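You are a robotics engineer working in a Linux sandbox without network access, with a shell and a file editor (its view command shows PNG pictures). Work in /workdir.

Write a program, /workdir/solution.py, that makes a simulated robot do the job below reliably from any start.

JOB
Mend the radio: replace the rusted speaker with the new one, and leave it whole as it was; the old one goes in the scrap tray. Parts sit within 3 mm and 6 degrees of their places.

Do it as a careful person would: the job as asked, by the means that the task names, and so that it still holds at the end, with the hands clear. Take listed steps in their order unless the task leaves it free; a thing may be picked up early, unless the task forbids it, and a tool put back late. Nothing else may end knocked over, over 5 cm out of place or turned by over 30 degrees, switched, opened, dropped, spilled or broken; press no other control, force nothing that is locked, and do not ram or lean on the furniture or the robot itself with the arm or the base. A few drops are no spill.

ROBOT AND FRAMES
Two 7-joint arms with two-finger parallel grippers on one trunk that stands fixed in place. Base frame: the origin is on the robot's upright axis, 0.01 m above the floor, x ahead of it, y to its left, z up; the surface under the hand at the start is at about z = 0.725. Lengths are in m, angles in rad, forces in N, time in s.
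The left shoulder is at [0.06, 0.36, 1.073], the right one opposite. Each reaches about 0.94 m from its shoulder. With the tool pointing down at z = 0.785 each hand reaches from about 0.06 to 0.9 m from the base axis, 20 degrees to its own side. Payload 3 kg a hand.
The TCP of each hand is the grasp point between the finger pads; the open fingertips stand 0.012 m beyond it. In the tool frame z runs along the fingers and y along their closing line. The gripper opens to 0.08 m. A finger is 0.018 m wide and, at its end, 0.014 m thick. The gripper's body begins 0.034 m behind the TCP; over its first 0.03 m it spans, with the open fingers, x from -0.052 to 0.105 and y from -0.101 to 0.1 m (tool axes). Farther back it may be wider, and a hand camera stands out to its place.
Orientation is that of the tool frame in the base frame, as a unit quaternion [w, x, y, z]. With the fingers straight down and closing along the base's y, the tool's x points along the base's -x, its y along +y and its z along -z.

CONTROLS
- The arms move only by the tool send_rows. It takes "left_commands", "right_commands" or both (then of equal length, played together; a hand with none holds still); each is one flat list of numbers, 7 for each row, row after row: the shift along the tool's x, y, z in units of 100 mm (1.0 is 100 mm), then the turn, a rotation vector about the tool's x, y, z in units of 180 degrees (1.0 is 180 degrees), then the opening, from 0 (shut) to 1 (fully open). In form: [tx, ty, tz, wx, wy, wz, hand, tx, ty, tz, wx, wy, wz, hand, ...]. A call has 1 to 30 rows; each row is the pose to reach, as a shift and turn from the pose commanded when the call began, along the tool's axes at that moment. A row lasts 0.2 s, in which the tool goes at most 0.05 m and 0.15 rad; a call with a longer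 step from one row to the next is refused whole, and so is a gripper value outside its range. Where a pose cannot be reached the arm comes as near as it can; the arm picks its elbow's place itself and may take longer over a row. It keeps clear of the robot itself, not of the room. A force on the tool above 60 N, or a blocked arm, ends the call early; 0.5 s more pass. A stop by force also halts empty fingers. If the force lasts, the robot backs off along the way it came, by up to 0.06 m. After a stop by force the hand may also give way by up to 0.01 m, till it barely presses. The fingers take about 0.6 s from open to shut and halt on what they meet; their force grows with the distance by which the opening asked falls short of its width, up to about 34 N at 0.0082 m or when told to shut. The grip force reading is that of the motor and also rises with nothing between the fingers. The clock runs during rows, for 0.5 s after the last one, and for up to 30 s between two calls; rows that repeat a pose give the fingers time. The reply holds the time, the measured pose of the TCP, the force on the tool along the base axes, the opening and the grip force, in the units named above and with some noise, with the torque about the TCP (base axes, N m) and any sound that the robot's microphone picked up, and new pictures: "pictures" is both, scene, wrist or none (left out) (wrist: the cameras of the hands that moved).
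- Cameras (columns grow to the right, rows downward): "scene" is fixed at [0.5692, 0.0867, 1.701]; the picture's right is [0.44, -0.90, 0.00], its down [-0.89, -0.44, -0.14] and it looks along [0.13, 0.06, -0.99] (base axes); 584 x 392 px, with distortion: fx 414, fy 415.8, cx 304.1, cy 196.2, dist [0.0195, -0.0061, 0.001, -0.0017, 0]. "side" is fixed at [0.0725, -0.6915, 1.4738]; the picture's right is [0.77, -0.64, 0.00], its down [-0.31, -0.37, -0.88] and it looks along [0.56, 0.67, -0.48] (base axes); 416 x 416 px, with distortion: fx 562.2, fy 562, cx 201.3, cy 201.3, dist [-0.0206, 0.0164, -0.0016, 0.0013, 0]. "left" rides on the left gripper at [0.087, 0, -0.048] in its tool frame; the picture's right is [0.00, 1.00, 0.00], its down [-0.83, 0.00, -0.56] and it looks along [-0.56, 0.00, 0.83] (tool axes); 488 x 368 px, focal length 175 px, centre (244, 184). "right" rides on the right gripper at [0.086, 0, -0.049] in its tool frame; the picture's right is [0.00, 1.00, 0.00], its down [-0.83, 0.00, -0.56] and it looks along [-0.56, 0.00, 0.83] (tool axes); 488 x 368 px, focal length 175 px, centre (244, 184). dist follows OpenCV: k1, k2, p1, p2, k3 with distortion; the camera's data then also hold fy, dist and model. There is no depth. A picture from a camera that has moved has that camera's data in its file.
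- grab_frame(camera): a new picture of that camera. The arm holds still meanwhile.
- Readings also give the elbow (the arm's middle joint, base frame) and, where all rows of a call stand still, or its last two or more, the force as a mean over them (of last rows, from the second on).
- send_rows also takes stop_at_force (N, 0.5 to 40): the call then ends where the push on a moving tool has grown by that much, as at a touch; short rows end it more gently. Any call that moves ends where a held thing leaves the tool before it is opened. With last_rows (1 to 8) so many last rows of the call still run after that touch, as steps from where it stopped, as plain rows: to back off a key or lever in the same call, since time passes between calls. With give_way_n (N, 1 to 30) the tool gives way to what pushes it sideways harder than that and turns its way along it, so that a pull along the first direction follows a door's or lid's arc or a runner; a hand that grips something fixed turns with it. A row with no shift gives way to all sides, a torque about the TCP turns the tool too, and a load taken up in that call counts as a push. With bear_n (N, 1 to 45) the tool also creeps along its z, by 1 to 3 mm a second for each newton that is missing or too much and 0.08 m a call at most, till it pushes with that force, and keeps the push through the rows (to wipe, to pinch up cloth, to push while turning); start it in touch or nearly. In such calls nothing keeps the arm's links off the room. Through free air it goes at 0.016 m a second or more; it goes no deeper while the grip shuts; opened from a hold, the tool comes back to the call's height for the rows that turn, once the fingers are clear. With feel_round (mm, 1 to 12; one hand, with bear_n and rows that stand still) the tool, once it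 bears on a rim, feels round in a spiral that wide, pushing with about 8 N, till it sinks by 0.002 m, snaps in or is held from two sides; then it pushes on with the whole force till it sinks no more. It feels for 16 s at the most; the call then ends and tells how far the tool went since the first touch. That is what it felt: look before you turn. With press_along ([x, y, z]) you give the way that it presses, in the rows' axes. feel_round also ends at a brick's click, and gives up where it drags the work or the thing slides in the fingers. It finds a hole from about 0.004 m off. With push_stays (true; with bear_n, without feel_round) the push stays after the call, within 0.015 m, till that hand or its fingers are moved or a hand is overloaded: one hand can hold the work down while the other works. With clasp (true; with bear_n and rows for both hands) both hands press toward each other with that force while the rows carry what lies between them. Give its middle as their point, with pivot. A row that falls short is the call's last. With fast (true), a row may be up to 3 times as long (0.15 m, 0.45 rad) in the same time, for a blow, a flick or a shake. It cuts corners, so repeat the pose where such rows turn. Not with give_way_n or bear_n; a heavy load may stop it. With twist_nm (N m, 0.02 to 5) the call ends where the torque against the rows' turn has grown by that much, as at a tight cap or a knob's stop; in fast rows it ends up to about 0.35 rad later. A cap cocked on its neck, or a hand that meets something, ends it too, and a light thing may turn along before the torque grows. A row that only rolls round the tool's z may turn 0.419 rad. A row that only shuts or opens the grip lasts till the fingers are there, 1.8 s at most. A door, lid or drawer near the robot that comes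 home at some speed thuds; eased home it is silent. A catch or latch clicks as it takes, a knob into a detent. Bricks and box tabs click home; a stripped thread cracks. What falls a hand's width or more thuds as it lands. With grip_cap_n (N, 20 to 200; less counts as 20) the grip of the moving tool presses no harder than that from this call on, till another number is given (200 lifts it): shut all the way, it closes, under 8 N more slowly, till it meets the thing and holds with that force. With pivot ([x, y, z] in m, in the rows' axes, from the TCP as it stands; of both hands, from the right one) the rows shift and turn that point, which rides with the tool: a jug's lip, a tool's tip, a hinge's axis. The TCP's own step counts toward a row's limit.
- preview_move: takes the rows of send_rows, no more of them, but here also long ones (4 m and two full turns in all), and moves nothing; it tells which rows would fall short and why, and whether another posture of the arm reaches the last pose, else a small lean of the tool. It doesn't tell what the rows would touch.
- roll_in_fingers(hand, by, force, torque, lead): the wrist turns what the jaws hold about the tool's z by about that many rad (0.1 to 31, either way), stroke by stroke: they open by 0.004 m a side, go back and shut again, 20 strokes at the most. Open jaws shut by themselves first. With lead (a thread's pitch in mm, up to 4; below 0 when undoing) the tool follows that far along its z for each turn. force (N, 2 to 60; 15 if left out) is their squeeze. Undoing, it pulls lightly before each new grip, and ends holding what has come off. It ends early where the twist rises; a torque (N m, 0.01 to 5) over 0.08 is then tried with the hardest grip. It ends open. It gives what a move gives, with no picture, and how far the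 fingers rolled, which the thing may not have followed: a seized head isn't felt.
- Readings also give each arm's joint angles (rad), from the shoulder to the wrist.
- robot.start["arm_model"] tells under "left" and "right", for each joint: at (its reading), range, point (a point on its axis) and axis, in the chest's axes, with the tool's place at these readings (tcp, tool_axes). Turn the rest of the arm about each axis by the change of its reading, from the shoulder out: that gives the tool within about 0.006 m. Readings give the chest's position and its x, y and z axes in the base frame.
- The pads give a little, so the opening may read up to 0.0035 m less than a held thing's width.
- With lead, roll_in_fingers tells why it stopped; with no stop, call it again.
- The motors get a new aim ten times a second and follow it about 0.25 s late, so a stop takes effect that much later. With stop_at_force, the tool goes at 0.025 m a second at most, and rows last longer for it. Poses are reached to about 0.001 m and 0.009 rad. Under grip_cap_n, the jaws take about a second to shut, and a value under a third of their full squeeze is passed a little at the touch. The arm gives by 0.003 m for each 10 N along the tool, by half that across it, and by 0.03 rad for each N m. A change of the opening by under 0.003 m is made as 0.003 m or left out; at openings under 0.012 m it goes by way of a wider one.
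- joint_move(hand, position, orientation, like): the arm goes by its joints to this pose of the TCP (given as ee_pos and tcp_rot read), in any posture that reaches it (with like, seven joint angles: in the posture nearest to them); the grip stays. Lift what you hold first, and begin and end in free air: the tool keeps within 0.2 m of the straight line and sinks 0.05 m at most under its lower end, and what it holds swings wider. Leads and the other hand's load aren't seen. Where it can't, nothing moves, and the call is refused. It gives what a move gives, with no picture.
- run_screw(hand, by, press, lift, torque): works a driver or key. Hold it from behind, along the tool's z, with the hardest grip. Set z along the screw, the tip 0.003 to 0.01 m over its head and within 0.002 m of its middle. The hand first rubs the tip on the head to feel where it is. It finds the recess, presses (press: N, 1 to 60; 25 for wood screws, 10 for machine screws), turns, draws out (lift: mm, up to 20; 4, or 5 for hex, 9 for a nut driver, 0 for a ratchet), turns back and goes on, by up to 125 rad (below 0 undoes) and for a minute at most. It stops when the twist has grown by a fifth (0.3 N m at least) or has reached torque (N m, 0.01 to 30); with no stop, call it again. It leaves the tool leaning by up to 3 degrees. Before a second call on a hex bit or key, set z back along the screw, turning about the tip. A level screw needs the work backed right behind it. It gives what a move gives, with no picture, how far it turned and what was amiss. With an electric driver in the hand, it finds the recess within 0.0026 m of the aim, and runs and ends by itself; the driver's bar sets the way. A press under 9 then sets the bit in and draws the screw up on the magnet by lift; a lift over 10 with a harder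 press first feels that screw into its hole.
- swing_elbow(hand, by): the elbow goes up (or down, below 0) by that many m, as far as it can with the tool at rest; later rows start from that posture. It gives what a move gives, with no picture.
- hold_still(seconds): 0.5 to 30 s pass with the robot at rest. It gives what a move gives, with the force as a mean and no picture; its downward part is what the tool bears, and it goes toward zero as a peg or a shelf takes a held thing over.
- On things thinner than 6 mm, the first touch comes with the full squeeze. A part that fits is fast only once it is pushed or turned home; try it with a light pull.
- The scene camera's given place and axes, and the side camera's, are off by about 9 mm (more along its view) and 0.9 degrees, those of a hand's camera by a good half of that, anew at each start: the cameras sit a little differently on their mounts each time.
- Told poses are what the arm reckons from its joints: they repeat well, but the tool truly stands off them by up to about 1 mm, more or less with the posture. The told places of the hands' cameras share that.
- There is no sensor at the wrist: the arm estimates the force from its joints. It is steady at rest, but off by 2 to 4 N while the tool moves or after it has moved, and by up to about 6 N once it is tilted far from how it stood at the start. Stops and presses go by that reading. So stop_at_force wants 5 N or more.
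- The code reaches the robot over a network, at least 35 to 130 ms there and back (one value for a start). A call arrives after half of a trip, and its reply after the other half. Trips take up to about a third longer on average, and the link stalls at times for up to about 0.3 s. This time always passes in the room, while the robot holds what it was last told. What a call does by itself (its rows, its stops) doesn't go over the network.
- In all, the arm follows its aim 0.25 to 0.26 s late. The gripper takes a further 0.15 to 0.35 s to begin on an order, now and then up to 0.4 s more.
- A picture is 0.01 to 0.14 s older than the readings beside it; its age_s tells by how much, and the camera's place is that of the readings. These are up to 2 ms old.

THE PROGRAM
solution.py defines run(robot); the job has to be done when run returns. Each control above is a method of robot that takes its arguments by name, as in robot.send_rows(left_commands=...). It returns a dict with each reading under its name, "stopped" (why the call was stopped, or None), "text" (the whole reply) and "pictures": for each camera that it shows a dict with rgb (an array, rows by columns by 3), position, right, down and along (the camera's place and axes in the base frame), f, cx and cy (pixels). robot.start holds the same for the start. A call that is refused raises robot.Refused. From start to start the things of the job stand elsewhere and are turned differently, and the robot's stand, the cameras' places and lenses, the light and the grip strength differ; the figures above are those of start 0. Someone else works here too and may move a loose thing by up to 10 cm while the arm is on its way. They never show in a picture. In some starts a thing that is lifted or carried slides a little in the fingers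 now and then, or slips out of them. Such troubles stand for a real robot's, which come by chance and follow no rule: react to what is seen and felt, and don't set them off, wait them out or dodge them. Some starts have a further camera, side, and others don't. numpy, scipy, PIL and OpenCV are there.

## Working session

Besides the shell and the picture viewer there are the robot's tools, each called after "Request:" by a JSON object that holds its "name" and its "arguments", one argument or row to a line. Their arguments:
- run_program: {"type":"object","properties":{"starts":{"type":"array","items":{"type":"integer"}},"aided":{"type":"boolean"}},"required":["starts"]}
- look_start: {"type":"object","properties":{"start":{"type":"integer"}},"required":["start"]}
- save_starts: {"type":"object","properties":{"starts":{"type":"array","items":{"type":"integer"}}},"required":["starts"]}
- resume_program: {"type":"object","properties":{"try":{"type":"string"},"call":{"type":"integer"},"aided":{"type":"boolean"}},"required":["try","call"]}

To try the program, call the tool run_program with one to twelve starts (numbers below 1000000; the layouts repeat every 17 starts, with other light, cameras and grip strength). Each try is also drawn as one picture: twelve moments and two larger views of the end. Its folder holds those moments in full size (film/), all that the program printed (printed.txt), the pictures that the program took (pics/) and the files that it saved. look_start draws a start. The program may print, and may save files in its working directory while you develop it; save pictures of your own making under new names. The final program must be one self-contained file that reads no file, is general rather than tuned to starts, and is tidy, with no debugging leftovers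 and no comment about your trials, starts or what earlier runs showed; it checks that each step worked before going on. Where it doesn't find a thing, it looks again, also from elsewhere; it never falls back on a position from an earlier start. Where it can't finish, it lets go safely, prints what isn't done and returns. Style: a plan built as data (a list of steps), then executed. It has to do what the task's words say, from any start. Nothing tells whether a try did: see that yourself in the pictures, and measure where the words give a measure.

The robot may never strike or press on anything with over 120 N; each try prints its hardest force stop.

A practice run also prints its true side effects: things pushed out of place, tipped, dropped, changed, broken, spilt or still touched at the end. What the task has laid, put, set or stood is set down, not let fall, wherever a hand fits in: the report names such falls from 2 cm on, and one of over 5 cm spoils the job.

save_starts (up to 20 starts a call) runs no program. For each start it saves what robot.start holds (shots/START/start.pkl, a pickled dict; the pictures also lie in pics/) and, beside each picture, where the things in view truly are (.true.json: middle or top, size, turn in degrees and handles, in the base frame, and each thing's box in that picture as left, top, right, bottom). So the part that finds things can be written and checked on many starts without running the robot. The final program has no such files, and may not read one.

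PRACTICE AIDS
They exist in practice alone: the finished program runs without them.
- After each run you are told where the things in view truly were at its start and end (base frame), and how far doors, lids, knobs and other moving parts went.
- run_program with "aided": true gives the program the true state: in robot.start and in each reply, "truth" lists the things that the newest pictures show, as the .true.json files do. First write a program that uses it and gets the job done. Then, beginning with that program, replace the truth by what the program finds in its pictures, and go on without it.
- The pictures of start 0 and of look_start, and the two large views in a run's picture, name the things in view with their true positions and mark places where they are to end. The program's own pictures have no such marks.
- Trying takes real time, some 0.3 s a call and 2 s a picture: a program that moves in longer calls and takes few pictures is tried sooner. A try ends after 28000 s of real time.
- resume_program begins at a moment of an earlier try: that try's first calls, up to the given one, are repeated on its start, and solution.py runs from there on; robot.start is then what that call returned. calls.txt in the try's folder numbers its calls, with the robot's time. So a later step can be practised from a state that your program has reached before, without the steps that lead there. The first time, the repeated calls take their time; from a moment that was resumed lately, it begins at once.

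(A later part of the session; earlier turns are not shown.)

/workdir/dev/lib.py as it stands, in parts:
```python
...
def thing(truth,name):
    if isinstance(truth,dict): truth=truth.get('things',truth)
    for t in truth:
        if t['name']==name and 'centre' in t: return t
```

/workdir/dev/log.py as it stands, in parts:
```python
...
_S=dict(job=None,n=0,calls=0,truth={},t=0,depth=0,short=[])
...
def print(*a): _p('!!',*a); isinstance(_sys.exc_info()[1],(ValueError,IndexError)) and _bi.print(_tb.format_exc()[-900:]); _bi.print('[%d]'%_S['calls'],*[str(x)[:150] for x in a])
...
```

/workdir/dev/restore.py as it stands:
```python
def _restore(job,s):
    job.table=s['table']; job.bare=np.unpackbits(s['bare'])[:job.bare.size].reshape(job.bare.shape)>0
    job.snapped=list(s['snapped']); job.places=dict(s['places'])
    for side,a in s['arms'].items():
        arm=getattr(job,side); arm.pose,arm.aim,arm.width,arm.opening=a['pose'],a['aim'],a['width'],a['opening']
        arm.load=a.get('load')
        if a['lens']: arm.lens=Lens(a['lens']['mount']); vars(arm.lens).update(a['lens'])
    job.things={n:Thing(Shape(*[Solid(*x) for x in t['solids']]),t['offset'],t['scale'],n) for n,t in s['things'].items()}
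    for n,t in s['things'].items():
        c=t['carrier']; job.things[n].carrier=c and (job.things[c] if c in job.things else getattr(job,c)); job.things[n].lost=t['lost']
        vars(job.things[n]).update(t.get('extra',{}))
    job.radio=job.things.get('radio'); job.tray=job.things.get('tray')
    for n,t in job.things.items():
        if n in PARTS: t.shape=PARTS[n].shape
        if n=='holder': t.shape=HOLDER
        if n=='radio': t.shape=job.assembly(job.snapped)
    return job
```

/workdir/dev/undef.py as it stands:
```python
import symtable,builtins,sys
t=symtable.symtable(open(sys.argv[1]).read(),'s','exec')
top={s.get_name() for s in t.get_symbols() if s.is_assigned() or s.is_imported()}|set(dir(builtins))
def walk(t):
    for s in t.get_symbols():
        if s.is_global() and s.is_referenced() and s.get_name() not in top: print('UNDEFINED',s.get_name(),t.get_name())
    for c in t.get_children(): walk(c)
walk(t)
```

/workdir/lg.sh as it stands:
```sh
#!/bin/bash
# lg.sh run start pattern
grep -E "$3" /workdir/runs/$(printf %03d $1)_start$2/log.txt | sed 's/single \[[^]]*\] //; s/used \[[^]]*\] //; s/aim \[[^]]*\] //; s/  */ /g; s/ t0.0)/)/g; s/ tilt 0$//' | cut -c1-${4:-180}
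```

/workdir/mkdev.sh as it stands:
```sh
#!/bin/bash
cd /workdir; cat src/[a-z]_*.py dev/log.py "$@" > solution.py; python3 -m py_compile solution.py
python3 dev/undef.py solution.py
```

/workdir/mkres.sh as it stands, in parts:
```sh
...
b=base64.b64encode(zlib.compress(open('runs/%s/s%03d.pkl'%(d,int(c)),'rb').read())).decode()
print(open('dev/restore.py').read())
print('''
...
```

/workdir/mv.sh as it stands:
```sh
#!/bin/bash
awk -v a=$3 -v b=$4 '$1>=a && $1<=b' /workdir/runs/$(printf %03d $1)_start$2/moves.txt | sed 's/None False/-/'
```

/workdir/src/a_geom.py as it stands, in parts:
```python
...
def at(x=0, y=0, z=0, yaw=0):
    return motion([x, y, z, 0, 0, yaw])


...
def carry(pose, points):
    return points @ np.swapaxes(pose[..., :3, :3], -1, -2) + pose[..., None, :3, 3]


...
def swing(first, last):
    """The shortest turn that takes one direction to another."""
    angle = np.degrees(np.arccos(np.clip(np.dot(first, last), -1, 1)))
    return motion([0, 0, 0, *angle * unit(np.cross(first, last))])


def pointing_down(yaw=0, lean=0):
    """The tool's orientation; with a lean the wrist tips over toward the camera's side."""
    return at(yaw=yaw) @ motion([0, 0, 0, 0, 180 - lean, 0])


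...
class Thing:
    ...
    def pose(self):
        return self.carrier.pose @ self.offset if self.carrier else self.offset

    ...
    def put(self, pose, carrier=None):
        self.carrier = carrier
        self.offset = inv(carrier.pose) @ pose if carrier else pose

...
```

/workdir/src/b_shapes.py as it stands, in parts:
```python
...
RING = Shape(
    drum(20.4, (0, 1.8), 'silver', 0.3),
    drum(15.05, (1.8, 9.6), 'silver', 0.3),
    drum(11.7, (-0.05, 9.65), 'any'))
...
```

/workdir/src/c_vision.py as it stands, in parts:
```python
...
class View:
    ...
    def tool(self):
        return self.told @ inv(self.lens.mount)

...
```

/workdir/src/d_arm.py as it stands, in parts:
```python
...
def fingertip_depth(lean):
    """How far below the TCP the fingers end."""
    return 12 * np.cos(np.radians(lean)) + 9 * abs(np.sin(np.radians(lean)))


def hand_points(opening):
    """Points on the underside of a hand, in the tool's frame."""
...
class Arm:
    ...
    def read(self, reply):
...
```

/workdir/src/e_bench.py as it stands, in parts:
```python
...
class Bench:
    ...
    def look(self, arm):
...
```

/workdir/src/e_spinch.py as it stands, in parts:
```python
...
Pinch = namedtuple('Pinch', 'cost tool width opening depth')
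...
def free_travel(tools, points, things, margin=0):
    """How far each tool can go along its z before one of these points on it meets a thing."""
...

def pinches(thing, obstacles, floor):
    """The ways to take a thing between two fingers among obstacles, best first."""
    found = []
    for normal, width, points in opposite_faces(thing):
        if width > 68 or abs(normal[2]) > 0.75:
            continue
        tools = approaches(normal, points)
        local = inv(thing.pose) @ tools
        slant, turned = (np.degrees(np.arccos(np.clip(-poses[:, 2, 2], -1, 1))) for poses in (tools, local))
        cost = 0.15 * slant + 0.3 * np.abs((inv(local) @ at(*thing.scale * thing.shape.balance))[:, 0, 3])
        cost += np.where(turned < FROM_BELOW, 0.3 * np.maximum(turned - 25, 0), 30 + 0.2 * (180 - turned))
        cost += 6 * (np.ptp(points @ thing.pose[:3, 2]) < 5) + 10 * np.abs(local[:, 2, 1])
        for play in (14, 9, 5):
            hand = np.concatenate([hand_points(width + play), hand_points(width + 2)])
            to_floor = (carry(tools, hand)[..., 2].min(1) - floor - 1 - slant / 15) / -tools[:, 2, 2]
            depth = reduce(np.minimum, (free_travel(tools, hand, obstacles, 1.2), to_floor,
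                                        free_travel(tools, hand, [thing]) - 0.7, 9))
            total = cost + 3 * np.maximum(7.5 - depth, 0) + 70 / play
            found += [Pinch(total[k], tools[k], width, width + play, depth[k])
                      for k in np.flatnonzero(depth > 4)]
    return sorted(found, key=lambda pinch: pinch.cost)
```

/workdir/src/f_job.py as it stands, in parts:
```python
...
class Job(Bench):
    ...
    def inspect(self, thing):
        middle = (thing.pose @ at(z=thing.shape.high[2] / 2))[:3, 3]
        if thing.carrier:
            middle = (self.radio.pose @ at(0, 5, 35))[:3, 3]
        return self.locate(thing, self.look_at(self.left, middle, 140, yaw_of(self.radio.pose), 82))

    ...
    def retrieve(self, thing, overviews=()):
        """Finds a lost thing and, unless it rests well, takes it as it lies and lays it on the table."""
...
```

```bash
cd /workdir && ./lg.sh 102 3036 'STEP|PLACES|radio \(' 140; ls runs/102_start3036/s*.pkl; ./lg.sh 102 3036 'let_go' 100; cat src/e_search.py | head -120
```

```text
 0 == STEP survey t=0 real 0 cpu 0 rss 87 87
 25 radio (789.9 220.7 733.9 y-2.8) s 0.9419 lens [ 0.65 3.47 1.5 -0.15 -0.63 0.29] TRUE d[ 0.1 -0.1 0.7] yaw+0.2
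 31 == STEP choose places t=49 real 33 cpu 6 rss 285 285
 31 PLACES radio(660.0 128.0 725.9 y-2.8) battery(636.0 -56.0 725.9 y-2.8)
 31 == STEP make handy new speaker t=49 real 33 cpu 6 rss 372 286
 46 == STEP radio to work place t=73 real 47 cpu 7 rss 372 286
 57 let_go radio (660.4 128.4 725.9 y-2.8) held at [ 0.09 0.04 0.62 0.07 -0. -0.44] push -2.3
 62 == STEP measure again t=100 real 71 cpu 8 rss 372 329
 70 radio (659.6 128.8 725.9 y-3.4) s 0.9428 lens [ 0.57 3.53 1.48 -0.11 -0.6 0.3 ] TRUE d[-0.7 0.1 0.7] yaw-0.4
 70 == STEP take out clip t=111 real 79 cpu 9 rss 372 283
 102 == STEP take out battery t=165 real 124 cpu 10 rss 372 283
 145 == STEP take out chassis t=230 real 181 cpu 10 rss 372 283
 179 == STEP take out can t=293 real 238 cpu 11 rss 372 283
 195 == STEP take out board t=319 real 256 cpu 11 rss 372 283
 211 == STEP take out ring t=347 real 273 cpu 12 rss 372 323
 226 == STEP scrap old speaker t=373 real 290 cpu 12 rss 372 272
 243 == STEP put in new speaker t=400 real 309 cpu 13 rss 372 283
 267 == STEP put in ring t=432 real 330 cpu 14 rss 372 338
 286 == STEP put in board t=460 real 354 cpu 15 rss 372 340
 307 == STEP put in can t=495 real 377 cpu 16 rss 381 266
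 328 == STEP put in chassis t=523 real 399 cpu 17 rss 381 336
 355 == STEP put in battery t=574 real 438 cpu 19 rss 381 330
 384 == STEP put in clip t=626 real 478 cpu 20 rss 384 287
 405 == STEP radio to holder t=655 real 500 cpu 21 rss 384 346
 422 let_go radio (789.9 220.7 733.9 y-2.8) held at [ 0.03 0.56 -0.4 0.19 0.03 0.06] push -1.7
 428 == STEP clear hands t=690 real 533 cpu 22 rss 430 309
runs/102_start3036/s000.pkl
runs/102_start3036/s031.pkl
runs/102_start3036/s046.pkl
runs/102_start3036/s062.pkl
runs/102_start3036/s070.pkl
runs/102_start3036/s102.pkl
runs/102_start3036/s145.pkl
runs/102_start3036/s179.pkl
runs/102_start3036/s195.pkl
runs/102_start3036/s211.pkl
runs/102_start3036/s226.pkl
runs/102_start3036/s243.pkl
runs/102_start3036/s267.pkl
runs/102_start3036/s286.pkl
runs/102_start3036/s307.pkl
runs/102_start3036/s328.pkl
runs/102_start3036/s355.pkl
runs/102_start3036/s384.pkl
runs/102_start3036/s405.pkl
runs/102_start3036/s428.pkl
 41 let_go new speaker (580.5 64.1 725.9 y-2.8) held at [-0. 0.07 -0.1 0.23 -0. 0.06] push -1.9
 57 let_go radio (660.4 128.4 725.9 y-2.8) held at [ 0.09 0.04 0.62 0.07 -0. -0.44] push -2.3
 97 let_go clip (588.0 224.0 725.9 y-2.8) held at [-0.04 0.17 0.84 2.41 0.05 -0.03] push 1.4
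 140 let_go battery (636.5 -56.1 725.9 y-2.8) held at [ 0.04 -0.43 2.23 -2.88 0. 0.08] push 2.0
 174 let_go chassis (613.1 584.7 725.9 y-2.8) held at [-0.21 -0.2 3.89 -0.51 0.01 -0.26] push -0.7
 190 let_go can (573.2 -9.1 725.9 y-2.8) held at [ 0.03 -0. 0.21 -0. -0.11 -0.16] push -0.8
 206 let_go board (700.3 592.4 725.9 y-2.8) held at [-0. 0. -0.07 0. 0. -0.05] push -0.1
 221 let_go ring (644.4 328.3 725.9 y-2.8) held at [-0.06 -0. -0.1 -0. 0.23 0.07] push -0.5
 238 let_go old speaker (701.2 442.9 729.9 y-0.0) held at [-0.04 -0.04 -0.07 -0.11 0.23 0.11] push -
 261 let_go new speaker (657.7 99.8 728.7 y-3.3) held at [ 0.79 0.45 0.2 -0.11 -0.02 0.53] push 2.5
 280 let_go ring (658.2 98.7 732.5 y-3.3) held at [ 0.38 -0.12 0.06 0.12 -0.03 -0.14] push 3.0
 301 let_go board (659.5 124.3 741.9 y-3.1) held at [ 0.58 0.53 -0.08 -0.04 -0. 0.32] push 0.7
 322 let_go can (659.6 124.6 743.8 y-3.0) held at [ 0.05 0.09 0.13 -0.11 -0.24 -0.01] push 2.1
 341 let_go chassis (663.0 133.7 755.9 y-1.7) held at [ 0.87 -0.15 1.04 0.04 -0.02 0.26] push 0.5
 370 let_go battery (662.6 109.4 758.6 y-1.3) held at [ 0.1 0.3 0.81 0.07 -0.15 0.01] push -0.8
 399 let_go clip (663.1 165.5 774.9 y-1.7) held at [-0.05 0.49 0.16 -0.06 -0.04 0.24] push 3.5
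 422 let_go radio (789.9 220.7 733.9 y-2.8) held at [ 0.03 0.56 -0.4 0.19 0.03 0.06] push -1.7
# ---------------------------------------------------------------- searching for a thing that lies any way up

Clue = namedtuple('Clue', 'view rays reach gains known')
Lie = namedtuple('Lie', 'credit edges colours pose')
SQUARE_TURNS = motion([(0, 0, 0, *turn) for turn in Rotation.create_group('O').as_rotvec(degrees=True)])


def squared(pose):
    """A pose turned so that the nearest of its axes is plumb."""
    axis = pose[:3, np.abs(pose[2, :3]).argmax()]
    return at(*pose[:3, 3]) @ swing(axis, (0, 0, np.sign(axis[2]))) @ at(*-pose[:3, 3]) @ pose


class Search:
    """Looks for a thing in that part of some pictures which the known things leave unexplained."""

    HEIGHTS = np.arange(5, 70, 14)

    def __init__(self, bench, thing, views):
        self.bench, self.thing, self.views = bench, bench.whole(thing), views
        self.others, self.seat = bench.standing(thing), bench.seat(thing.name)
        self.from_middle = inv(self.thing.middle) @ thing.size
        relief = bench.relief(self.others)
        self.known = widen(np.uint8(bench.bare | (relief > 0)), 6) * bench.table_top()
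        self.lowest, self.highest = bench.table - widen(-relief, 2), bench.table + widen(relief, 2)

    def clue(self, view, points):
        """For rays toward these points: what each solid's colour would gain over what is known."""
        rays, pixels = unit(points - view.eye), view.project(points)
        reach, expected, _ = cast(view.eye, rays, self.others + view.hands)
        to_table = (self.bench.table - 1 - view.eye[2]) / np.minimum(rays[:, 2], -1e-3)
        reach = np.minimum(reach, to_table)
        ends = view.eye + reach[:, None] * rays
        shows = {colour: view.read(view.colour_maps, LAYER.get('shaded ' + colour, layer), pixels)
                 for colour, layer in LAYER.items()}
        explained = sum((expected == colour) * shown for colour, shown in shows.items())
        in_radio = np.all(np.abs(carry(inv(self.bench.radio.frame), ends)) < (30, 70, 16), 1)
        explained[in_radio & (expected == self.thing.shape.colour)] *= 0.35
        explained[(expected == 'silver') & (shows['grey'] == 1)] *= 0.35
        colours = [solid.colour for solid in self.thing.shape.solids]
        shows['any'] = np.maximum(shows[colours[0]], explained)
        gains = np.array([np.maximum(shows[colour], 0.35) - explained for colour in colours])
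        reach *= view.inside(pixels) & (expected != 'hand')
        return Clue(view, *map(np.float32, (rays, reach, gains, self.known[self.bench.cells(ends)])))

    def clues_round(self, place):
        points = self.bench.random.normal(place, 0.5 * self.thing.radius + 4, (1800, 3))
        return [self.clue(view, points) for view in self.views]

    def places(self, near, within=240):
        """The likeliest places of its middle."""
        bench, spread = self.bench, self.thing.radius / self.bench.CELL
        distance = norm(bench.AREA - near[:2], axis=2)
        merit = np.zeros((len(self.HEIGHTS), *distance.shape), np.float32)
        for layer, height in zip(merit, self.HEIGHTS):
            points = bench.plane(height)[distance < within]
            seen, own, alike = sums = np.zeros((3, *distance.shape), np.float32)
            for view in self.views:
                clue = self.clue(view, points)
                shown = clue.reach > norm(points - view.eye, axis=1) - 3
                gain = shown * np.maximum(clue.gains[0] - 0.25, -0.1)
                sums[:, distance < within] += [shown, gain * clue.known, gain]
            layer[:] = (cv2.GaussianBlur(own / np.maximum(seen, 2.5), (0, 0), spread / 3)
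                        - cv2.GaussianBlur(alike / np.maximum(seen, 2.5), (0, 0), spread))
        merit *= (distance < within) * np.exp(-distance / within) * (bench.AREA[..., 0] < FARTHEST)
        places, least = [], max(0.4 * merit.max(), 0.04)
        while len(places) < 4 and merit.max() > least:
            layer, row, column = np.unravel_index(merit.argmax(), merit.shape)
            places.append(bench.plane(self.HEIGHTS[layer])[row, column])
            merit[:, norm(bench.AREA - places[-1][:2], axis=2) < self.thing.radius] = 0
        return places

    def colour_gain(self, clues, middles, some=slice(None)):
        """For poses of its middle: how well it explains the colours, less for hovering or being sunk."""
        frames = middles @ self.from_middle
        back, total = np.float32(inv(frames)), 0
        for view, rays, reach, gains, known in clues:
            origins = np.float32(carry(back, view.eye[None])).transpose(2, 0, 1)
            local = back[:, :3, :3].transpose(1, 0, 2) @ rays[some].T
            nearest, gain = reach[some], 0
            for solid, gained in zip(self.thing.shape.solids, gains[:, some] * known[some]):
                start = enter(solid, origins, local)[0]
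                gain, nearest = np.where(start < nearest, gained, gain), np.minimum(start, nearest)
            total += gain.mean(1) / len(clues)
        points = carry(frames, self.thing.shape.corner[::5])
        cells = self.bench.cells(points)
        sunk = (self.lowest[cells] - points[..., 2]).max(1)
        hovering = (points[..., 2] - self.highest[cells]).min(1)
        return total - 0.015 * np.maximum(np.maximum(sunk, hovering) - 2, 0)

    def edge_gain(self, middles, first=0):
        """For poses of its middle: how much of what faces the cameras lies on edges."""
        shape, frames, total = self.thing.shape, middles @ self.from_middle, 0
        some = slice(first, None, len(shape.corner) // 70 + 1)
        edges = Outline(shape.corner[some], shape.tangent[some], 1)
        for view in self.views:
            sight = carry(inv(frames), view.eye[None]) - edges.points
            shows = np.maximum(*((sight * face[some]).sum(2) for face in (shape.face_a, shape.face_b))) > 0
            found = view.edges_at(*view.trace(inv(view.camera) @ frames, edges))
            total += (found * shows).sum(1) / np.maximum(shows.sum(1), 10) / len(self.views)
        return total

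    def climb(self, clues, place):
        """From each of the square ways to lie, goes by random steps toward a better match; best first."""
        def merit(middles, quarter):
            flat = middles.reshape(-1, 4, 4)
            colours = self.colour_gain(clues, flat, slice(quarter, None, 4))
            return (colours + 0.5 * self.edge_gain(flat, quarter)).reshape(middles.shape[:-2])

        radius, sides = self.thing.radius, self.thing.shape.high - self.thing.shape.low
        stride = np.array([radius] * 3 + [*57 / np.sqrt(np.maximum(1 - unit(sides) ** 2, 0.16))])
        starts = at(*place) @ lattice(None, None, None, None, None, (45, 15)) @ SQUARE_TURNS[:, None]
        middles = starts[np.arange(len(starts)), merit(starts, 0).argmax(1)]
        for turn, share in enumerate(np.geomspace(0.3, 0.015, 36)):
            steps = share * stride * self.bench.random.normal(size=(len(middles), 24, 6))
            steps[:, 0] = 0
            best = np.argsort(-merit(middles[:, None] @ motion(steps), turn % 4))[:, :4, None]
            middles = middles @ motion([0.4, 0.3, 0.2, 0.1] @ np.take_along_axis(steps, best, 1))
        return middles[np.argsort(-merit(middles, 0) - merit(middles, 2))]
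```

```bash
cd /workdir && cat > dev/mkring.sh <<'EOF'
#!/bin/bash
# mkring.sh body.py : dev build that resumes the stuck ring of run 101 / 3036
cd /workdir
python3 - <<'PY' > tmp/res.py
import base64,zlib
b=base64.b64encode(zlib.compress(open('runs/102_start3036/s211.pkl','rb').read())).decode()
print(open('dev/restore.py').read())
print('''
def _stuck(robot):
    import base64,zlib
    job=_restore(Job(robot),_pk.loads(zlib.decompress(base64.b64decode(%r))))
    for arm in (job.left,job.right):
        arm.read(robot.start); arm.aim,arm.opening,arm.load=arm.pose,arm.width,None
    for n,(x,y,yaw) in {'new speaker':(580,65,0),'board':(699,592,-3),'can':(685,7,-3),'chassis':(635,645,-4),'battery':(613,-47,-3),'clip':(588,225,-3),'radio':(678,171,-3)}.items():
        job.things[n].put(at(x,y,job.table,yaw))
    _S['job']=job
    return job
'''%b)
PY
./mkdev.sh tmp/res.py "$@"
EOF
chmod +x dev/mkring.sh
cat > tmp/body.py <<'EOF'
def _run(robot):
    job=_stuck(robot)
    job.inspect(job.radio); job.inspect(job.radio)
    ring=job.things['ring']; ring.put(ring.pose); ring.lost=ring.fallen=True
    try: job.retrieve(ring)
    except Trouble as t: print(t)
EOF
dev/mkring.sh tmp/body.py
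```

```text
(no output)
```

Request:
{"name": "resume_program", "arguments": {
  "try": "101_start3036",
  "call": 228,
  "aided": true
}}

```text
start 3036: the program ran to its end; ended at 527 s after 54 calls; force stops 0; side effects: mend case was pushed out of place; picture: runs/103_start3036/film.png
truly, at the start (base frame, m): new speaker middle [0.637, 0.04, 0.731], turned -89.0 degrees; radio chassis middle [0.79, 0.221, 0.772], turned -93.0 degrees; flat battery pack middle [0.789, 0.198, 0.774], turned -93.0 degrees; belt clip middle [0.792, 0.254, 0.788], turned -93.0 degrees; scrap tray top [0.701, 0.445, 0.729], turned -93.0 degrees; scrap tray middle [0.701, 0.445, 0.737], turned -93.0 degrees; radio housing middle [0.791, 0.271, 0.761], turned -93.0 degrees; log book middle [0.592, -0.26, 0.735], turned -89.0 degrees
truly, at the end (base frame, m): new speaker middle [0.58, 0.065, 0.731], turned -89.0 degrees; speaker retainer middle [0.666, 0.166, 0.735], turned -68.0 degrees; circuit board middle [0.699, 0.592, 0.73], turned -93.0 degrees; shield can middle [0.685, 0.007, 0.731], turned -93.0 degrees; radio chassis middle [0.612, 0.585, 0.735], turned -93.0 degrees; flat battery pack middle [0.613, -0.047, 0.733], turned -93.0 degrees; belt clip middle [0.588, 0.225, 0.731], turned -93.0 degrees; rusted speaker middle [0.67, 0.137, 0.734], turned -92.0 degrees; scrap tray top [0.701, 0.445, 0.729], turned -93.0 degrees; radio housing middle [0.671, 0.217, 0.753], turned -92.0 degrees; yellow t-shirt middle [0.775, -0.398, 0.73], its own corners (two of the hem, then the upper outer ends) [[0.999, -0.13, 0.727], [0.975, -0.627, 0.727], [0.633, -0.759, 0.728], [0.936, -0.108, 0.728]], the middle of its top edge [0.904, -0.492, 0.731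], 61% lying open; scrap tray middle [0.701, 0.445, 0.737], turned -93.0 degrees; log book middle [0.592, -0.26, 0.735], turned -89.0 degrees; radio service leaflet middle [1.013, 0.22, 0.866], turned -81.0 degrees; torch middle [0.773, -0.749, 0.774], turned -93.0 degrees; earpiece case middle [0.853, -0.743, 0.737], turned -93.0 degrees
[10] DRAG ring
[20] DRAG ring
[30] DRAG ring
[40] DRAG ring
[50] DRAG ring
[54] no hand can get at the ring
calls 54 pics 17 sim 527 real 134
```

```bash
cd /workdir && ./lg.sh 103 3036 '.' 170 | head -24; ./mv.sh 103 3036 11 24 | grep -v travel | cut -c1-170
```

```text
 2 track v1 radio True (659.6 129.6 725.9 y-2.8) joint [-16.19 -42.34 0.21] e0.44 c0.66 e0.84 c0.79 TRUE d[-0.2 0.8 0.7] yaw+0.2
 4 track v2 radio True (659.5 129.5 725.9 y-2.9) joint [-0.1 -0.03 -0.09] e0.93 c0.88 e0.93 c0.88 TRUE d[-0.2 0.8 0.7] yaw+0.1
 10 track v4 radio True (659.5 129.5 725.9 y-2.9) joint [-0. 0.01 0. ] e0.84 c0.75 e0.85 c0.75 TRUE d[-0.2 0.8 0.7] yaw+0.1
 10 lie v5 ring True c0.74 e0.92 g0.14 tilt 20 at [-2. -1. 13.] alt c0.25 t166 TRUE d[-0.1 0. -0.1] yaw+0.0 tilt 19
 10 found ring (657.6 127.5 734.7 y-89.4 t20.0) TRUE d[-0.1 0. -0.1] yaw+0.0 tilt 19
 10 rests ring False False
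 10 !! DRAG ring
 20 track v7 radio True (663.9 129.8 725.9 y-1.8) joint [4.41 0.45 1.11] e0.80 c0.89 e0.85 c0.89 TRUE d[0.2 1. 0.7] yaw+0.2
 20 lie v8 ring True c0.70 e0.93 g0.07 tilt 8 at [-4. -2. 10.] alt c0.47 t180 TRUE d[0.2 0. 0.4] yaw+0.0 tilt 9
 20 found ring (660.1 127.4 730.9 y-33.9 t8.1) TRUE d[0.2 0. 0.4] yaw+0.0 tilt 9
 20 rests ring False False
 20 !! DRAG ring
 30 track v10 radio True (664.7 141.9 725.9 y-1.9) joint [ 0.33 12.09 -0.16] e0.18 c0.41 e0.51 c0.75 TRUE d[ 0.1 -6.9 0.7] yaw+0.1
 30 lie v11 ring True c0.58 e0.94 g0.00 tilt 9 at [-4. 6. 9.] alt c0.37 t180 TRUE d[-0.3 -0.2 -0.9] yaw+0.0 tilt 9
 30 found ring (660.8 147.1 730.7 y-97.3 t9.4) TRUE d[-0.3 -0.2 -0.9] yaw+0.0 tilt 9
 30 rests ring False False
 30 !! DRAG ring
 40 track v13 radio True (669.4 153.0 725.9 y-1.5) joint [ 4.32 11.34 0.42] e0.15 c0.36 e0.52 c0.77 TRUE d[-0.6 -7.7 0.7] yaw-0.5
 40 lie v14 ring True c0.61 e0.92 g0.03 tilt 0 at [-4. 7. 9.] alt c0.33 t171 TRUE d[ 0.1 -0.1 -0.3] yaw+0.0 tilt 8
 40 found ring (665.1 159.9 730.2 y-76.8) TRUE d[ 0.1 -0.1 -0.3] yaw+0.0 tilt 8
 40 rests ring False False
 40 !! DRAG ring
 50 track v16 radio True (670.5 164.0 725.9 y-1.8) joint [ 0.82 10.99 -0.28] e0.85 c0.82 e0.85 c0.85 TRUE d[-0.3 0.3 0.7] yaw+0.2
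 50 lie v17 ring True c0.72 e0.92 g0.11 tilt 8 at [-5. -2. 9.] alt c0.51 t180 TRUE d[-0.4 -0.6 0.3] yaw+0.0 tilt 8
12 left advance 12 6 True aim (658.0 129.2 754.1 y0.1 t0.1) pose (658.1 129.0 754.1 y0.2 t0.2) F -0 -2 1.2 w 0.0 j 0.1 0.8 0.2
13 left drag_free 3 18 False aim (662.0 129.0 753.2 y0.1 t0.1) pose (662.1 128.6 754.0 y0.1 t0.2) F -2 -2 4.1 w 0.0 j 0.1 0.8 0.2
14 left rise 8 - aim (662.0 129.2 813.1 y0.1 t0.1) pose (661.9 129.5 812.9 y0.2 t0.3) F -0 -0 -1.1 w 0.0 j 0.1 0.7 0.3
22 left advance 13 6 True aim (660.3 148.0 751.0 y-45.0 t0.0) pose (660.0 148.1 751.0 y-44.9 t0.0) F -1 -1 -0.8 w 0.0 j 0.0 0.8 0.3
23 left drag_free 8 18 False aim (660.4 167.7 750.1 y-45.0 t0.1) pose (660.6 166.8 750.9 y-44.9 t0.3) F -1 -4 3.1 w 0.0 j -0.0 0.8 0.3
24 left rise 8 - aim (660.3 167.9 809.9 y-45.0 t0.1) pose (660.3 168.6 809.5 y-44.9 t0.0) F -3 -1 -1.6 w 0.0 j -0.1 0.7 0.4
```

```bash
cd /workdir && cat src/a_geom.py; ls dev
```

```text
"""Mends the radio: takes it apart, swaps its speaker and builds it up again.

PLAN, at the end of this file, lists the steps. The things are modelled as blocks and drums, which are
fitted to the pictures of the hand cameras; heights are felt, and snap fits are heard. A step that does not
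work out raises Trouble: then whatever was lost is looked for and fetched back, and the step is tried again.

Lengths are in millimetres, angles in degrees and forces in newtons; a pose is a 4 x 4 matrix.
"""
import itertools
import re
from collections import Counter, namedtuple
from contextlib import suppress
from functools import lru_cache, reduce

import cv2
import numpy as np
from numpy.linalg import inv, norm
from scipy.spatial.transform import Rotation


# ---------------------------------------------------------------- geometry

def motion(steps):
    """Poses for shifts and rotation vectors, given as [..., 6]."""
    steps = np.asarray(steps, float)
    poses = np.zeros(steps.shape[:-1] + (4, 4))
    turns = Rotation.from_rotvec(steps[..., 3:].reshape(-1, 3), degrees=True)
    poses[..., :3, :3] = turns.as_matrix().reshape(steps.shape[:-1] + (3, 3))
    poses[..., :3, 3] = steps[..., :3]
    poses[..., 3, 3] = 1
    return poses


def steps_of(pose):
    turn = Rotation.from_matrix(pose[:3, :3]).as_rotvec(degrees=True)
    return np.concatenate([pose[:3, 3], turn])


def at(x=0, y=0, z=0, yaw=0):
    return motion([x, y, z, 0, 0, yaw])


def raised(pose, height):
    return at(z=height) @ pose


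def between(first, last, share):
    return first @ motion(share * steps_of(inv(first) @ last))


def level(pose, z):
    return at(*pose[:2, 3], z, yaw_of(pose))


def apart(first, last):
    """The distance and the angle between two poses."""
    steps = steps_of(inv(first) @ last)
    return norm(steps[:3]), norm(steps[3:])


def yaw_of(pose):
    return np.degrees(np.arctan2(-pose[0, 1], pose[1, 1]))


def tilt_of(pose):
    return np.degrees(np.arccos(np.clip(pose[2, 2], -1, 1)))


def wrap(angle, period=360):
    return (angle + period / 2) % period - period / 2


def carry(pose, points):
    return points @ np.swapaxes(pose[..., :3, :3], -1, -2) + pose[..., None, :3, 3]


def unit(vectors):
    return vectors / (norm(vectors, axis=-1, keepdims=True) + 1e-9)


def swing(first, last):
    """The shortest turn that takes one direction to another."""
    angle = np.degrees(np.arccos(np.clip(np.dot(first, last), -1, 1)))
    return motion([0, 0, 0, *angle * unit(np.cross(first, last))])


def pointing_down(yaw=0, lean=0):
    """The tool's orientation; with a lean the wrist tips over toward the camera's side."""
    return at(yaw=yaw) @ motion([0, 0, 0, 0, 180 - lean, 0])


# ---------------------------------------------------------------- shapes

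Solid = namedtuple('Solid', 'low high colour bevel round')
MIRRORING = ('silver', 'rust')  # of a thin metal plate, only the upper face stands out


def box(x, y, z, colour, bevel=0.0):
    """A block; an extent is a (from, to) pair or a half width."""
    spans = np.array([(-e, e) if np.isscalar(e) else e for e in (x, y, z)], float)
    return Solid(spans[:, 0], spans[:, 1], colour, bevel, False)


def drum(radius, z, colour, bevel=0.0):
    return box(radius, radius, z, colour, bevel)._replace(round=True)


def corners_of(block):
    return np.array(list(itertools.product(*zip(block.low, block.high))))


def edges_of(solid, spacing=2.5):
    """Points along a solid's edges, each with the normals of the two faces that meet there."""
    ends = {-1: solid.low, 1: solid.high}
    axes = np.eye(3)
    if solid.round:
        radius = solid.high[0]
        for angle in np.linspace(0, 2 * np.pi, int(9 * radius / spacing), endpoint=False):
            out = np.array([np.cos(angle), np.sin(angle), 0])
            for side, end in ends.items():
                yield radius * out + end[2] * axes[2], out, side * axes[2]
        return
    for along, side_a, side_b in itertools.product(range(3), ends, ends):
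        a, b = (along + 1) % 3, (along + 2) % 3
        first, last = solid.low[along] + solid.bevel + 1, solid.high[along] - solid.bevel - 1
        for place in np.linspace(first, last, max(0, int((last - first) / spacing + 1))):
            point = place * axes[along] + ends[side_a][a] * axes[a] + ends[side_b][b] * axes[b]
            yield point, side_a * axes[a], side_b * axes[b]


def enter(solid, origins, rays):
    """How far along each ray a solid begins, and when it passes each axis's face; x, y, z come first."""
    near, far = [], []
    if solid.round:
        a = rays[0] ** 2 + rays[1] ** 2 + 1e-12
        b = origins[0] * rays[0] + origins[1] * rays[1]
        square = b * b - a * (origins[0] ** 2 + origins[1] ** 2 - float(solid.high[0]) ** 2)
        half = np.sign(square) * np.sqrt(np.abs(square))
        near, far = [(-b - half) / a] * 2, [(half - b) / a] * 2
    for axis in range(len(near), 3):
        low, high = ((float(end[axis]) - origins[axis]) / (rays[axis] + 1e-12) for end in solid[:2])
        near.append(np.minimum(low, high))
        far.append(np.maximum(low, high))
    start = reduce(np.maximum, near)
    return np.where((start < reduce(np.minimum, far)) & (start > 0), start, np.inf), near


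class Shape:
    def __init__(self, *solids):
        self.solids = solids
        rows = [(*edge, [solid.bevel], solid.colour in MIRRORING and solid.high[2] - solid.low[2] < 5)
                for solid in solids for edge in edges_of(solid)]
        self.corner, self.face_a, self.face_b, self.bevel, self.sheet = map(np.array, zip(*rows))
        self.tangent = np.cross(self.face_a, self.face_b)
        self.low = np.min([solid.low for solid in solids], 0)
        self.high = np.max([solid.high for solid in solids], 0)
        volumes = [np.prod(solid.high - solid.low) for solid in solids]
        self.balance = np.average([(solid.low + solid.high) / 2 for solid in solids], 0, volumes)
        self.colour, self.round = solids[0].colour, solids[0].round
        self.symmetric = np.allclose(sum(solid.low + solid.high for solid in solids)[:2], 0)


class Thing:
    """A shape that lies in the room, or rides on a carrier: an arm or another thing."""

    def __init__(self, shape, pose, scale=1.0, name=''):
        self.shape, self.offset, self.scale, self.name = shape, pose, scale, name
        self.carrier = None
        self.lost = False
        self.fallen = False  # no hand has taken it since it slipped
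        self.askew = False  # held, but not squarely in the left hand's plain grip
        self.sightings = []  # since it was last touched

    @property
    def pose(self):
        return self.carrier.pose @ self.offset if self.carrier else self.offset

    @property
    def size(self):
        return np.diag([self.scale] * 3 + [1])

    @property
    def frame(self):
        return self.pose @ self.size

    @property
    def middle(self):
        return at(*self.scale * (self.shape.low + self.shape.high) / 2)

    @property
    def radius(self):
        return self.scale * norm(self.shape.high - self.shape.low) / 2

    @property
    def points(self):
        return carry(self.frame, self.shape.corner[::3])

    def put(self, pose, carrier=None):
        self.carrier = carrier
        self.offset = inv(carrier.pose) @ pose if carrier else pose

    def touch(self):
        """Forgets the earlier pictures of it and of what it lies in."""
        self.sightings = []
        if isinstance(self.carrier, Thing):
            self.carrier.touch()

    def moved_to(self, pose):
        return Thing(self.shape, pose, self.scale, self.name)


def cast(eye, rays, things):
    """For each ray from the eye: how far off it meets a thing, and that face's colour and axis."""
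    reach = np.full(len(rays), 1e6)
    colour = np.full(len(rays), 'table', dtype='U8')
    face = np.full(len(rays), 2)
    for thing in things:
        back = inv(thing.frame)
        origin, local = back[:3, :3] @ eye + back[:3, 3], back[:3, :3] @ rays.T
        for solid in thing.shape.solids:
            start, faces = enter(solid, origin, local)
            nearer = np.flatnonzero(start < reach)
            reach[nearer], colour[nearer] = start[nearer], solid.colour
            face[nearer] = np.argmax([passed[nearer] for passed in faces], 0)
    return reach, colour, face


check.py
d1.py
d2.py
d3.py
d4.py
dims.py
drift.py
drops.py
e1.py
e2.py
e3.py
e3a.py
e3b.py
e3c.py
e3d.py
e3e.py
e3f.py
e3g.py
e3h.py
ed.py
ends.py
errs.py
f1.py
f2.py
f3.py
f4.py
fits.py
g1.py
g2.py
g3.py
g4.py
g5.py
g6.py
g7.py
g8.py
grid.py
h1.py
h2.py
helds.py
hist.py
hues.py
judge.py
lib.py
log.py
margins.py
mkring.sh
pops.py
raw.py
restore.py
sheet.py
sink.py
sv.py
sv2.py
t10.py
t11.py
t12.py
t13.py
t14.py
t20.py
t21.py
t22.py
t23.py
t24.py
t30.py
t6.py
t6.sh
t7.py
t8.py
t9.py
tmpv.py
undef.py
vis.py
x_cavity.py
x_cling.py
x_drop.py
x_hidden.py
x_noise.py
x_slip.py
x_splay.py
```

```bash
cd /workdir && cat dev/x_cavity.py; sed -n 120,175p src/e_search.py
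```

```text
# ---- practice only: lets small parts fall over the open radio or beside it
_M=Counter(); _pick=Job.pick_up
def _dropping(job,thing):
    _pick(job,thing); arm=thing.carrier
    rng=_S.setdefault('rng2',np.random.default_rng(int(job.robot.start['pictures']['left']['rgb'].sum())))
    if thing.name in('ring','old speaker','new speaker','can') and not job.snapped and _M[thing.name,_S['step']]<1:
        _M[thing.name,_S['step']]+=1
        x,y=(rng.uniform(-35,15),rng.uniform(-60,60)) if rng.random()<.5 else (rng.uniform(-25,10),rng.uniform(-45,-10))
        job.travel(arm,job.radio.pose@at(x,y,52 if y<30 else 64)@inv(thing.offset)); _p('INJECT',thing.name,round(x),round(y))
        load=arm.load; arm.open_to(arm.width+8); arm.rise(12); arm.opening=0; arm.load=load; arm.move(arm.aim,rest=2)
Job.pick_up=_dropping
_att2=attempt
def attempt(job,step,*a): _S['step']=step; return _att2(job,step,5)
_print=print
def print(*a): (_p('!!',*a) if 'slipped' in str(a[0]) or str(a[0]).startswith(('still','lower_into')) else _print(*a))

    def polish(self, clues, middle, tilt):
        """Lays the outline on the edges, tilting it by about that much at most."""
        for reaches in ((5, 4, 3), (2.5, 2, 1.5)):
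            trial, pivot = self.thing.moved_to(middle @ inv(self.thing.middle)), at(*middle[:3, 3])
            sightings = [(view, outline(trial, view.eye, self.others + view.hands)) for view in self.views]

            def to_cameras(steps):
                frame = pivot @ motion(steps) @ inv(pivot) @ trial.frame
                return [inv(view.camera) @ frame for view in self.views]

            steps, shares = fit(sightings, to_cameras, (2, 2, 2, tilt, tilt, 5), reaches)
            middle = pivot @ motion(steps) @ inv(pivot) @ middle
        lengths = [edges.weights @ view.inside(view.project(carry(trial.frame, edges.points)))
                   for view, edges in sightings]
        credit = np.mean(np.subtract(shares, 0.65) * lengths) / (2 * trial.radius)
        colours = self.colour_gain(clues, middle[None])[0]
        pose = middle @ inv(trial.middle)
        distance, angle = apart(self.thing.pose, pose)
        odds = 0.04 * (tilt == 0) + 0.15 * (max(apart(self.seat, pose)) < 3)
        odds -= np.clip(distance / 600 - 0.1, 0, 0.2) + angle / 6000 * (not trial.shape.symmetric)
        return Lie(credit + colours + odds, np.mean(shares), colours, pose)

    def best_lie(self, near):
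        """The thing's pose, or None; of equal matches, one that is seated, square or near its last pose."""
        places, lies = self.places(near), [Lie(0, 0, 0, None)]
        seated = self.seat @ self.thing.middle
        if norm(seated[:2, 3] - near[:2]) < 100:
            lies.append(self.polish(self.clues_round(seated[:3, 3]), seated, 0))
        if self.thing.shape.round:
            cavity = carry(self.bench.radio.frame, np.array([(0, y, 14) for y in (-36, -12, 12, 36)]))
            places += [place for place in cavity if norm(place[:2] - near[:2]) < 100]
        for count, place in enumerate(places):
            if count > 1 and max(lie.credit for lie in lies) > 0.55:
                break
            clues = self.clues_round(place)
            middles = self.climb(clues, place)
            upright = middles[:, 2, 2] > 0
            for middle in (*middles[upright][:6], *middles[~upright][:6]):
                lies += [self.polish(clues, middle, 5), self.polish(clues, squared(middle), 0)]
        best = max(lies, key=lambda lie: lie.credit)
        by_edges = best.edges > 0.5 and best.credit > (0.15 if best.colours > 0.09 else 0.5)
        by_colours = best.colours > 0.36 and best.edges > (0.2 if self.thing.shape.round else 0.45)
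        return best.pose if by_edges or by_colours else None
```

```bash
cd /workdir && python3 - <<'EOF'
p='src/e_spinch.py'
s=open(p).read()
s=s.replace('''def pinches(thing, obstacles, floor):
    """The ways to take a thing between two fingers among obstacles, best first."""
    found = []
''','''def wall_pinches(ring, obstacles, floor):
    """The ways to take the ring by its wall: if the hand leans, a corner of one finger fits in the bore."""
    flange, collar, bore = (ring.scale * solid.high for solid in RING.solids)
    up, depth = np.sign(ring.pose[2, 2]), 6.7
    middle = at(*(ring.pose @ ring.middle)[:3, 3]) @ swing((0, 0, 1), up * ring.pose[:3, 2])
    inner, outer = np.sqrt(bore[0] ** 2 - 6 ** 2), (collar if up > 0 else flange)[0]
    opening = inner + outer - 14  # puts that finger in the middle
    tools = np.array([middle @ at(yaw=yaw) @ at(-2 * way, side * (inner + outer) / 2, collar[2] / 2 - 5.5)
                      @ pointing_down(0, 35 * way) @ at(-9 * way, 0, -fingertip_depth(0) - depth)
                      for yaw, side, way in itertools.product(range(0, 360, 15), (1, -1), (1, -1))])
    hand = hand_points(opening)
    tools = tools[carry(tools @ at(z=depth), hand)[..., 2].min(1) > floor + 2]
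    return [Pinch(50 + 20 * tool[2, 2] - 2 * margin, tool, outer - inner, opening, depth)
            for margin in (1.2, 3, 5) for tool in tools[free_travel(tools, hand, obstacles, margin) > depth]]


def pinches(thing, obstacles, floor):
    """The ways to take a thing between two fingers among obstacles, best first."""
    found = wall_pinches(thing, obstacles, floor) if thing.shape is RING else []
''')
open(p,'w').write(s)
EOF
cat > tmp/body.py <<'EOF'
_co=Job.close_on
def _co2(job,arm,thing,p,**k):
    job.look(arm); _co(job,arm,thing,p,**k); job.look(arm)
Job.close_on=_co2
def _run(robot):
    job=_stuck(robot)
    job.things['chassis'].put(at(613,585,job.table,-3)); job.radio.put(at(659.6,129.5,job.table,-3))
    job.inspect(job.radio)
    ring=job.things['ring']; ring.put(ring.pose); ring.lost=ring.fallen=True
    try: job.retrieve(ring)
    except Trouble as t: print(t)
EOF
dev/mkring.sh tmp/body.py
```

```text
(no output)
```

Request:
{"name": "resume_program", "arguments": {
  "try": "101_start3036",
  "call": 228,
  "aided": true
}}

```text
start 3036: the program ran to its end; ended at 546 s after 62 calls; force stops 0; side effects: mend case was pushed out of place; picture: runs/104_start3036/film.png
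truly, at the start (base frame, m): new speaker middle [0.637, 0.04, 0.731], turned -89.0 degrees; radio chassis middle [0.79, 0.221, 0.772], turned -93.0 degrees; flat battery pack middle [0.789, 0.198, 0.774], turned -93.0 degrees; belt clip middle [0.792, 0.254, 0.788], turned -93.0 degrees; scrap tray top [0.701, 0.445, 0.729], turned -93.0 degrees; scrap tray middle [0.701, 0.445, 0.737], turned -93.0 degrees; radio housing middle [0.791, 0.271, 0.761], turned -93.0 degrees; log book middle [0.592, -0.26, 0.735], turned -89.0 degrees
truly, at the end (base frame, m): new speaker middle [0.58, 0.065, 0.731], turned -89.0 degrees; speaker retainer middle [0.593, 0.417, 0.73], turned -73.0 degrees; circuit board middle [0.699, 0.592, 0.73], turned -93.0 degrees; shield can middle [0.685, 0.007, 0.731], turned -93.0 degrees; radio chassis middle [0.612, 0.585, 0.735], turned -93.0 degrees; flat battery pack middle [0.613, -0.047, 0.733], turned -93.0 degrees; belt clip middle [0.588, 0.225, 0.731], turned -93.0 degrees; rusted speaker middle [0.669, 0.128, 0.734], turned -92.0 degrees; scrap tray top [0.701, 0.445, 0.729], turned -93.0 degrees; scrap tray middle [0.701, 0.445, 0.737], turned -93.0 degrees; radio housing middle [0.67, 0.208, 0.753], turned -92.0 degrees; yellow t-shirt middle [0.775, -0.398, 0.73], its own corners (two of the hem, then the upper outer ends) [[0.999, -0.13, 0.727], [0.975, -0.627, 0.727], [0.633, -0.759, 0.728], [0.936, -0.108, 0.728]], the middle of its top edge [0.904, -0.492, 0.731], 61% lying open; log book middle [0.592, -0.26, 0.735], turned -89.0 degrees; torch middle [0.773, -0.749, 0.774], turned -93.0 degrees; earpiece case middle [0.853, -0.743, 0.737], turned -93.0 degrees; radio service leaflet middle [1.013, 0.22, 0.866],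 turned -81.0 degrees
[8] DRAG ring
[18] DRAG ring
[28] DRAG ring
[38] DRAG ring
[62] no hand can get at the ring
calls 62 pics 19 sim 546 real 147
```

```bash
cd /workdir && ./lg.sh 104 3036 'lie|PINCH|pinched|let_go|LAID|text|rests' 170; ./mv.sh 104 3036 49 62 | grep -v travel | cut -c1-150; ls runs/104_start3036/pics | grep png | tail -4
```

```text
 8 lie v4 ring True c0.79 e0.94 g0.13 tilt 20 at [-1. -1. 12.] alt c0.34 t165 TRUE d[-0. -0.1 -0.8] yaw+0.0 tilt 19
 8 rests ring False False
 18 lie v7 ring True c0.64 e0.91 g0.06 tilt 13 at [-4. -2. 10.] alt c0.23 t160 TRUE d[-0.5 -0.2 -0.8] yaw+0.0 tilt 12
 18 rests ring False False
 28 lie v10 ring True c0.69 e0.93 g0.05 tilt 7 at [-4. -2. 9.] alt c0.37 t180 TRUE d[-0.4 -0.2 0. ] yaw+0.0 tilt 8
 28 rests ring False False
 38 lie v13 ring True c0.61 e0.91 g0.03 tilt 0 at [-5. -2. 9.] alt c0.40 t180 TRUE d[-0.3 0.1 -0.4] yaw+0.0 tilt 7
 38 rests ring False False
 48 lie v16 ring True c0.67 e0.94 g0.04 tilt 9 at [-5. -2. 9.] alt c0.44 t180 TRUE d[ 0.2 -0.7 -0.1] yaw+0.0 tilt 8
 48 rests ring False False
 50 PINCH left ring cost 30 (674.8 151.1 755.5 y-104.8 t27.2) w4.9 o9.4 d6.7
 53 pinched w3.6 [ 0.04 -0.22 6.58]
 57 let_go ring (596.7 415.9 725.9 y-2.8) held at [-0.07 -0.01 -0.93 0.03 0.18 0.09] push -0.4
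51 left close_on 11 9 False aim (674.3 150.0 758.2 y-104.7 t27.2) pose (674.3 150.3 758.2 y-104.6 t27.3) F 0 -2 0.3 w 10.1 j 0.2 0.8 0.2
52 left advance 4 7 False aim (675.8 154.1 749.6 y-104.7 t27.2) pose (675.7 154.0 749.7 y-104.6 t27.3) F -2 -2 1.3 w 10.1 j 0.2 0.8 0.2
53 left open_to 2 - aim (675.8 154.1 749.6 y-104.7 t27.3) pose (675.7 154.0 749.7 y-104.6 t27.3) F -2 -2 0.2 w 3.6 j 0.2 0.8 0.2
55 left rise 11 - aim (675.8 154.1 796.0 y-104.7 t27.3) pose (675.7 154.1 795.6 y-104.6 t27.3) F -1 -1 -1.3 w 3.6 j 0.2 0.8 0.2
57 left rise 8 7 True aim (606.2 410.0 743.6 y-112.5 t35.1) pose (606.9 410.0 743.6 y-112.4 t35.1) F -0 -1 -0.4 w 3.6 j 0.0 0.6 -0.0
58 left open_to 2 - aim (606.4 410.0 743.7 y-112.5 t35.1) pose (606.8 409.9 743.8 y-112.5 t35.1) F -1 -1 0.3 w 19.6 j 0.0 0.6 -0.0
59 left advance 6 - aim (596.5 386.1 780.5 y-112.5 t35.1) pose (596.6 386.0 780.7 y-112.5 t35.1) F 0 -2 -1.3 w 19.6 j 0.0 0.5 -0.0
60 left open_to 2 - aim (596.6 386.0 780.5 y-112.5 t35.1) pose (596.7 386.0 780.5 y-112.4 t35.1) F 0 -2 -1.4 w 0.0 j 0.0 0.5 -0.0
61 left open_to 2 - aim (596.6 386.0 780.5 y-112.4 t35.1) pose (596.7 386.0 780.5 y-112.4 t35.1) F 0 -2 -1.4 w 19.9 j 0.0 0.5 -0.0
320_left.png
323_left.png
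327_left.png
335_left.png
```

```bash
cd /workdir && cat dev/lib.py | head -50; ./lg.sh 104 3036 'found' 170
```

```text
import json, pickle
import numpy as np, cv2
from scipy.spatial.transform import Rotation as Rot

def quat_to_R(q): return Rot.from_quat([q[1],q[2],q[3],q[0]]).as_matrix()
def R_to_quat(R):
    q=Rot.from_matrix(R).as_quat(); return [q[3],q[0],q[1],q[2]]
def Rz(a): return Rot.from_rotvec([0,0,a]).as_matrix()
def Ry(a): return Rot.from_rotvec([0,a,0]).as_matrix()
def Rx(a): return Rot.from_rotvec([a,0,0]).as_matrix()
DOWN=np.diag([-1.,1.,-1.])
rad=np.radians
CNT=[0]
class Arm:
    def __init__(s,robot,side):
        s.r=robot; s.side=side; s.last=robot.start
        s.p=np.array(robot.start[side+'_ee_pos'],float); s.R=quat_to_R(robot.start[side+'_tcp_rot'])
        s.g=min(1.0,robot.start[side+'_grip_width']/0.08)
        if robot.start[side+'_gripper_force']>5: s.g=0
    def get(s,k): return s.last[s.side+'_'+k]
    @property
    def pos(s): return np.array(s.get('ee_pos'))
    @property
    def rot(s): return quat_to_R(s.get('tcp_rot'))
    @property
    def force(s): return np.array(s.get('wrist_force'))
    @property
    def width(s): return s.get('grip_width')
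    def rows(s,poses):
        out=[]
        for p,R,g in poses:
            out+=list(s.R.T@(p-s.p)*10)+list(Rot.from_matrix(s.R.T@R).as_rotvec()/np.pi)+[float(np.clip(g,0,1))]
        return [float(x) for x in out]
    def send(s,poses,**kw):
        for i in range(0,len(poses),30):
            ch=poses[i:i+30]
            s.last=s.r.send_rows(**{s.side+'_commands':s.rows(ch)},**kw)
            if s.last['stopped']:
                s.p=s.pos; s.R=ch[-1][1] if kw.get('stop_at_force') else s.rot; s.g=ch[-1][2]
                print('  STOP',s.last['stopped']) if 'as much as was asked;' not in s.last['stopped'] else 0
                return s.last
            s.p,s.R,s.g=ch[-1]
            extra=[l for l in s.last['text'].split('\n') if not l.startswith(('time','left_','right_','chest','left joints','right joints','stops so far'))]
            if extra: print('  TEXT',extra)
            if np.linalg.norm(s.pos-s.p)>0.012 and np.linalg.norm(s.force)<8:
                print('  SHORT',s.pos-s.p); s.p=s.pos; s.R=s.rot
        return s.last
    def path(s,way,step=0.045,turn=0.14):
        poses=[];p0,R0,g0=s.p,s.R,s.g
        for w in way:
 8 found ring (657.8 127.4 733.9 y-18.1 t19.9) TRUE d[-0. -0.1 -0.8] yaw+0.0 tilt 19
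 18 found ring (657.1 127.9 731.8 y-95.6 t12.8) TRUE d[-0.5 -0.2 -0.8] yaw+0.0 tilt 12
 28 found ring (661.6 117.3 730.6 y-13.6 t7.3) TRUE d[-0.4 -0.2 0. ] yaw+0.0 tilt 8
 38 found ring (665.7 137.1 730.1 y37.9) TRUE d[-0.3 0.1 -0.4] yaw+0.0 tilt 7
 48 found ring (665.3 155.7 730.4 y4.8 t8.5) TRUE d[ 0.2 -0.7 -0.1] yaw+0.0 tilt 8
```

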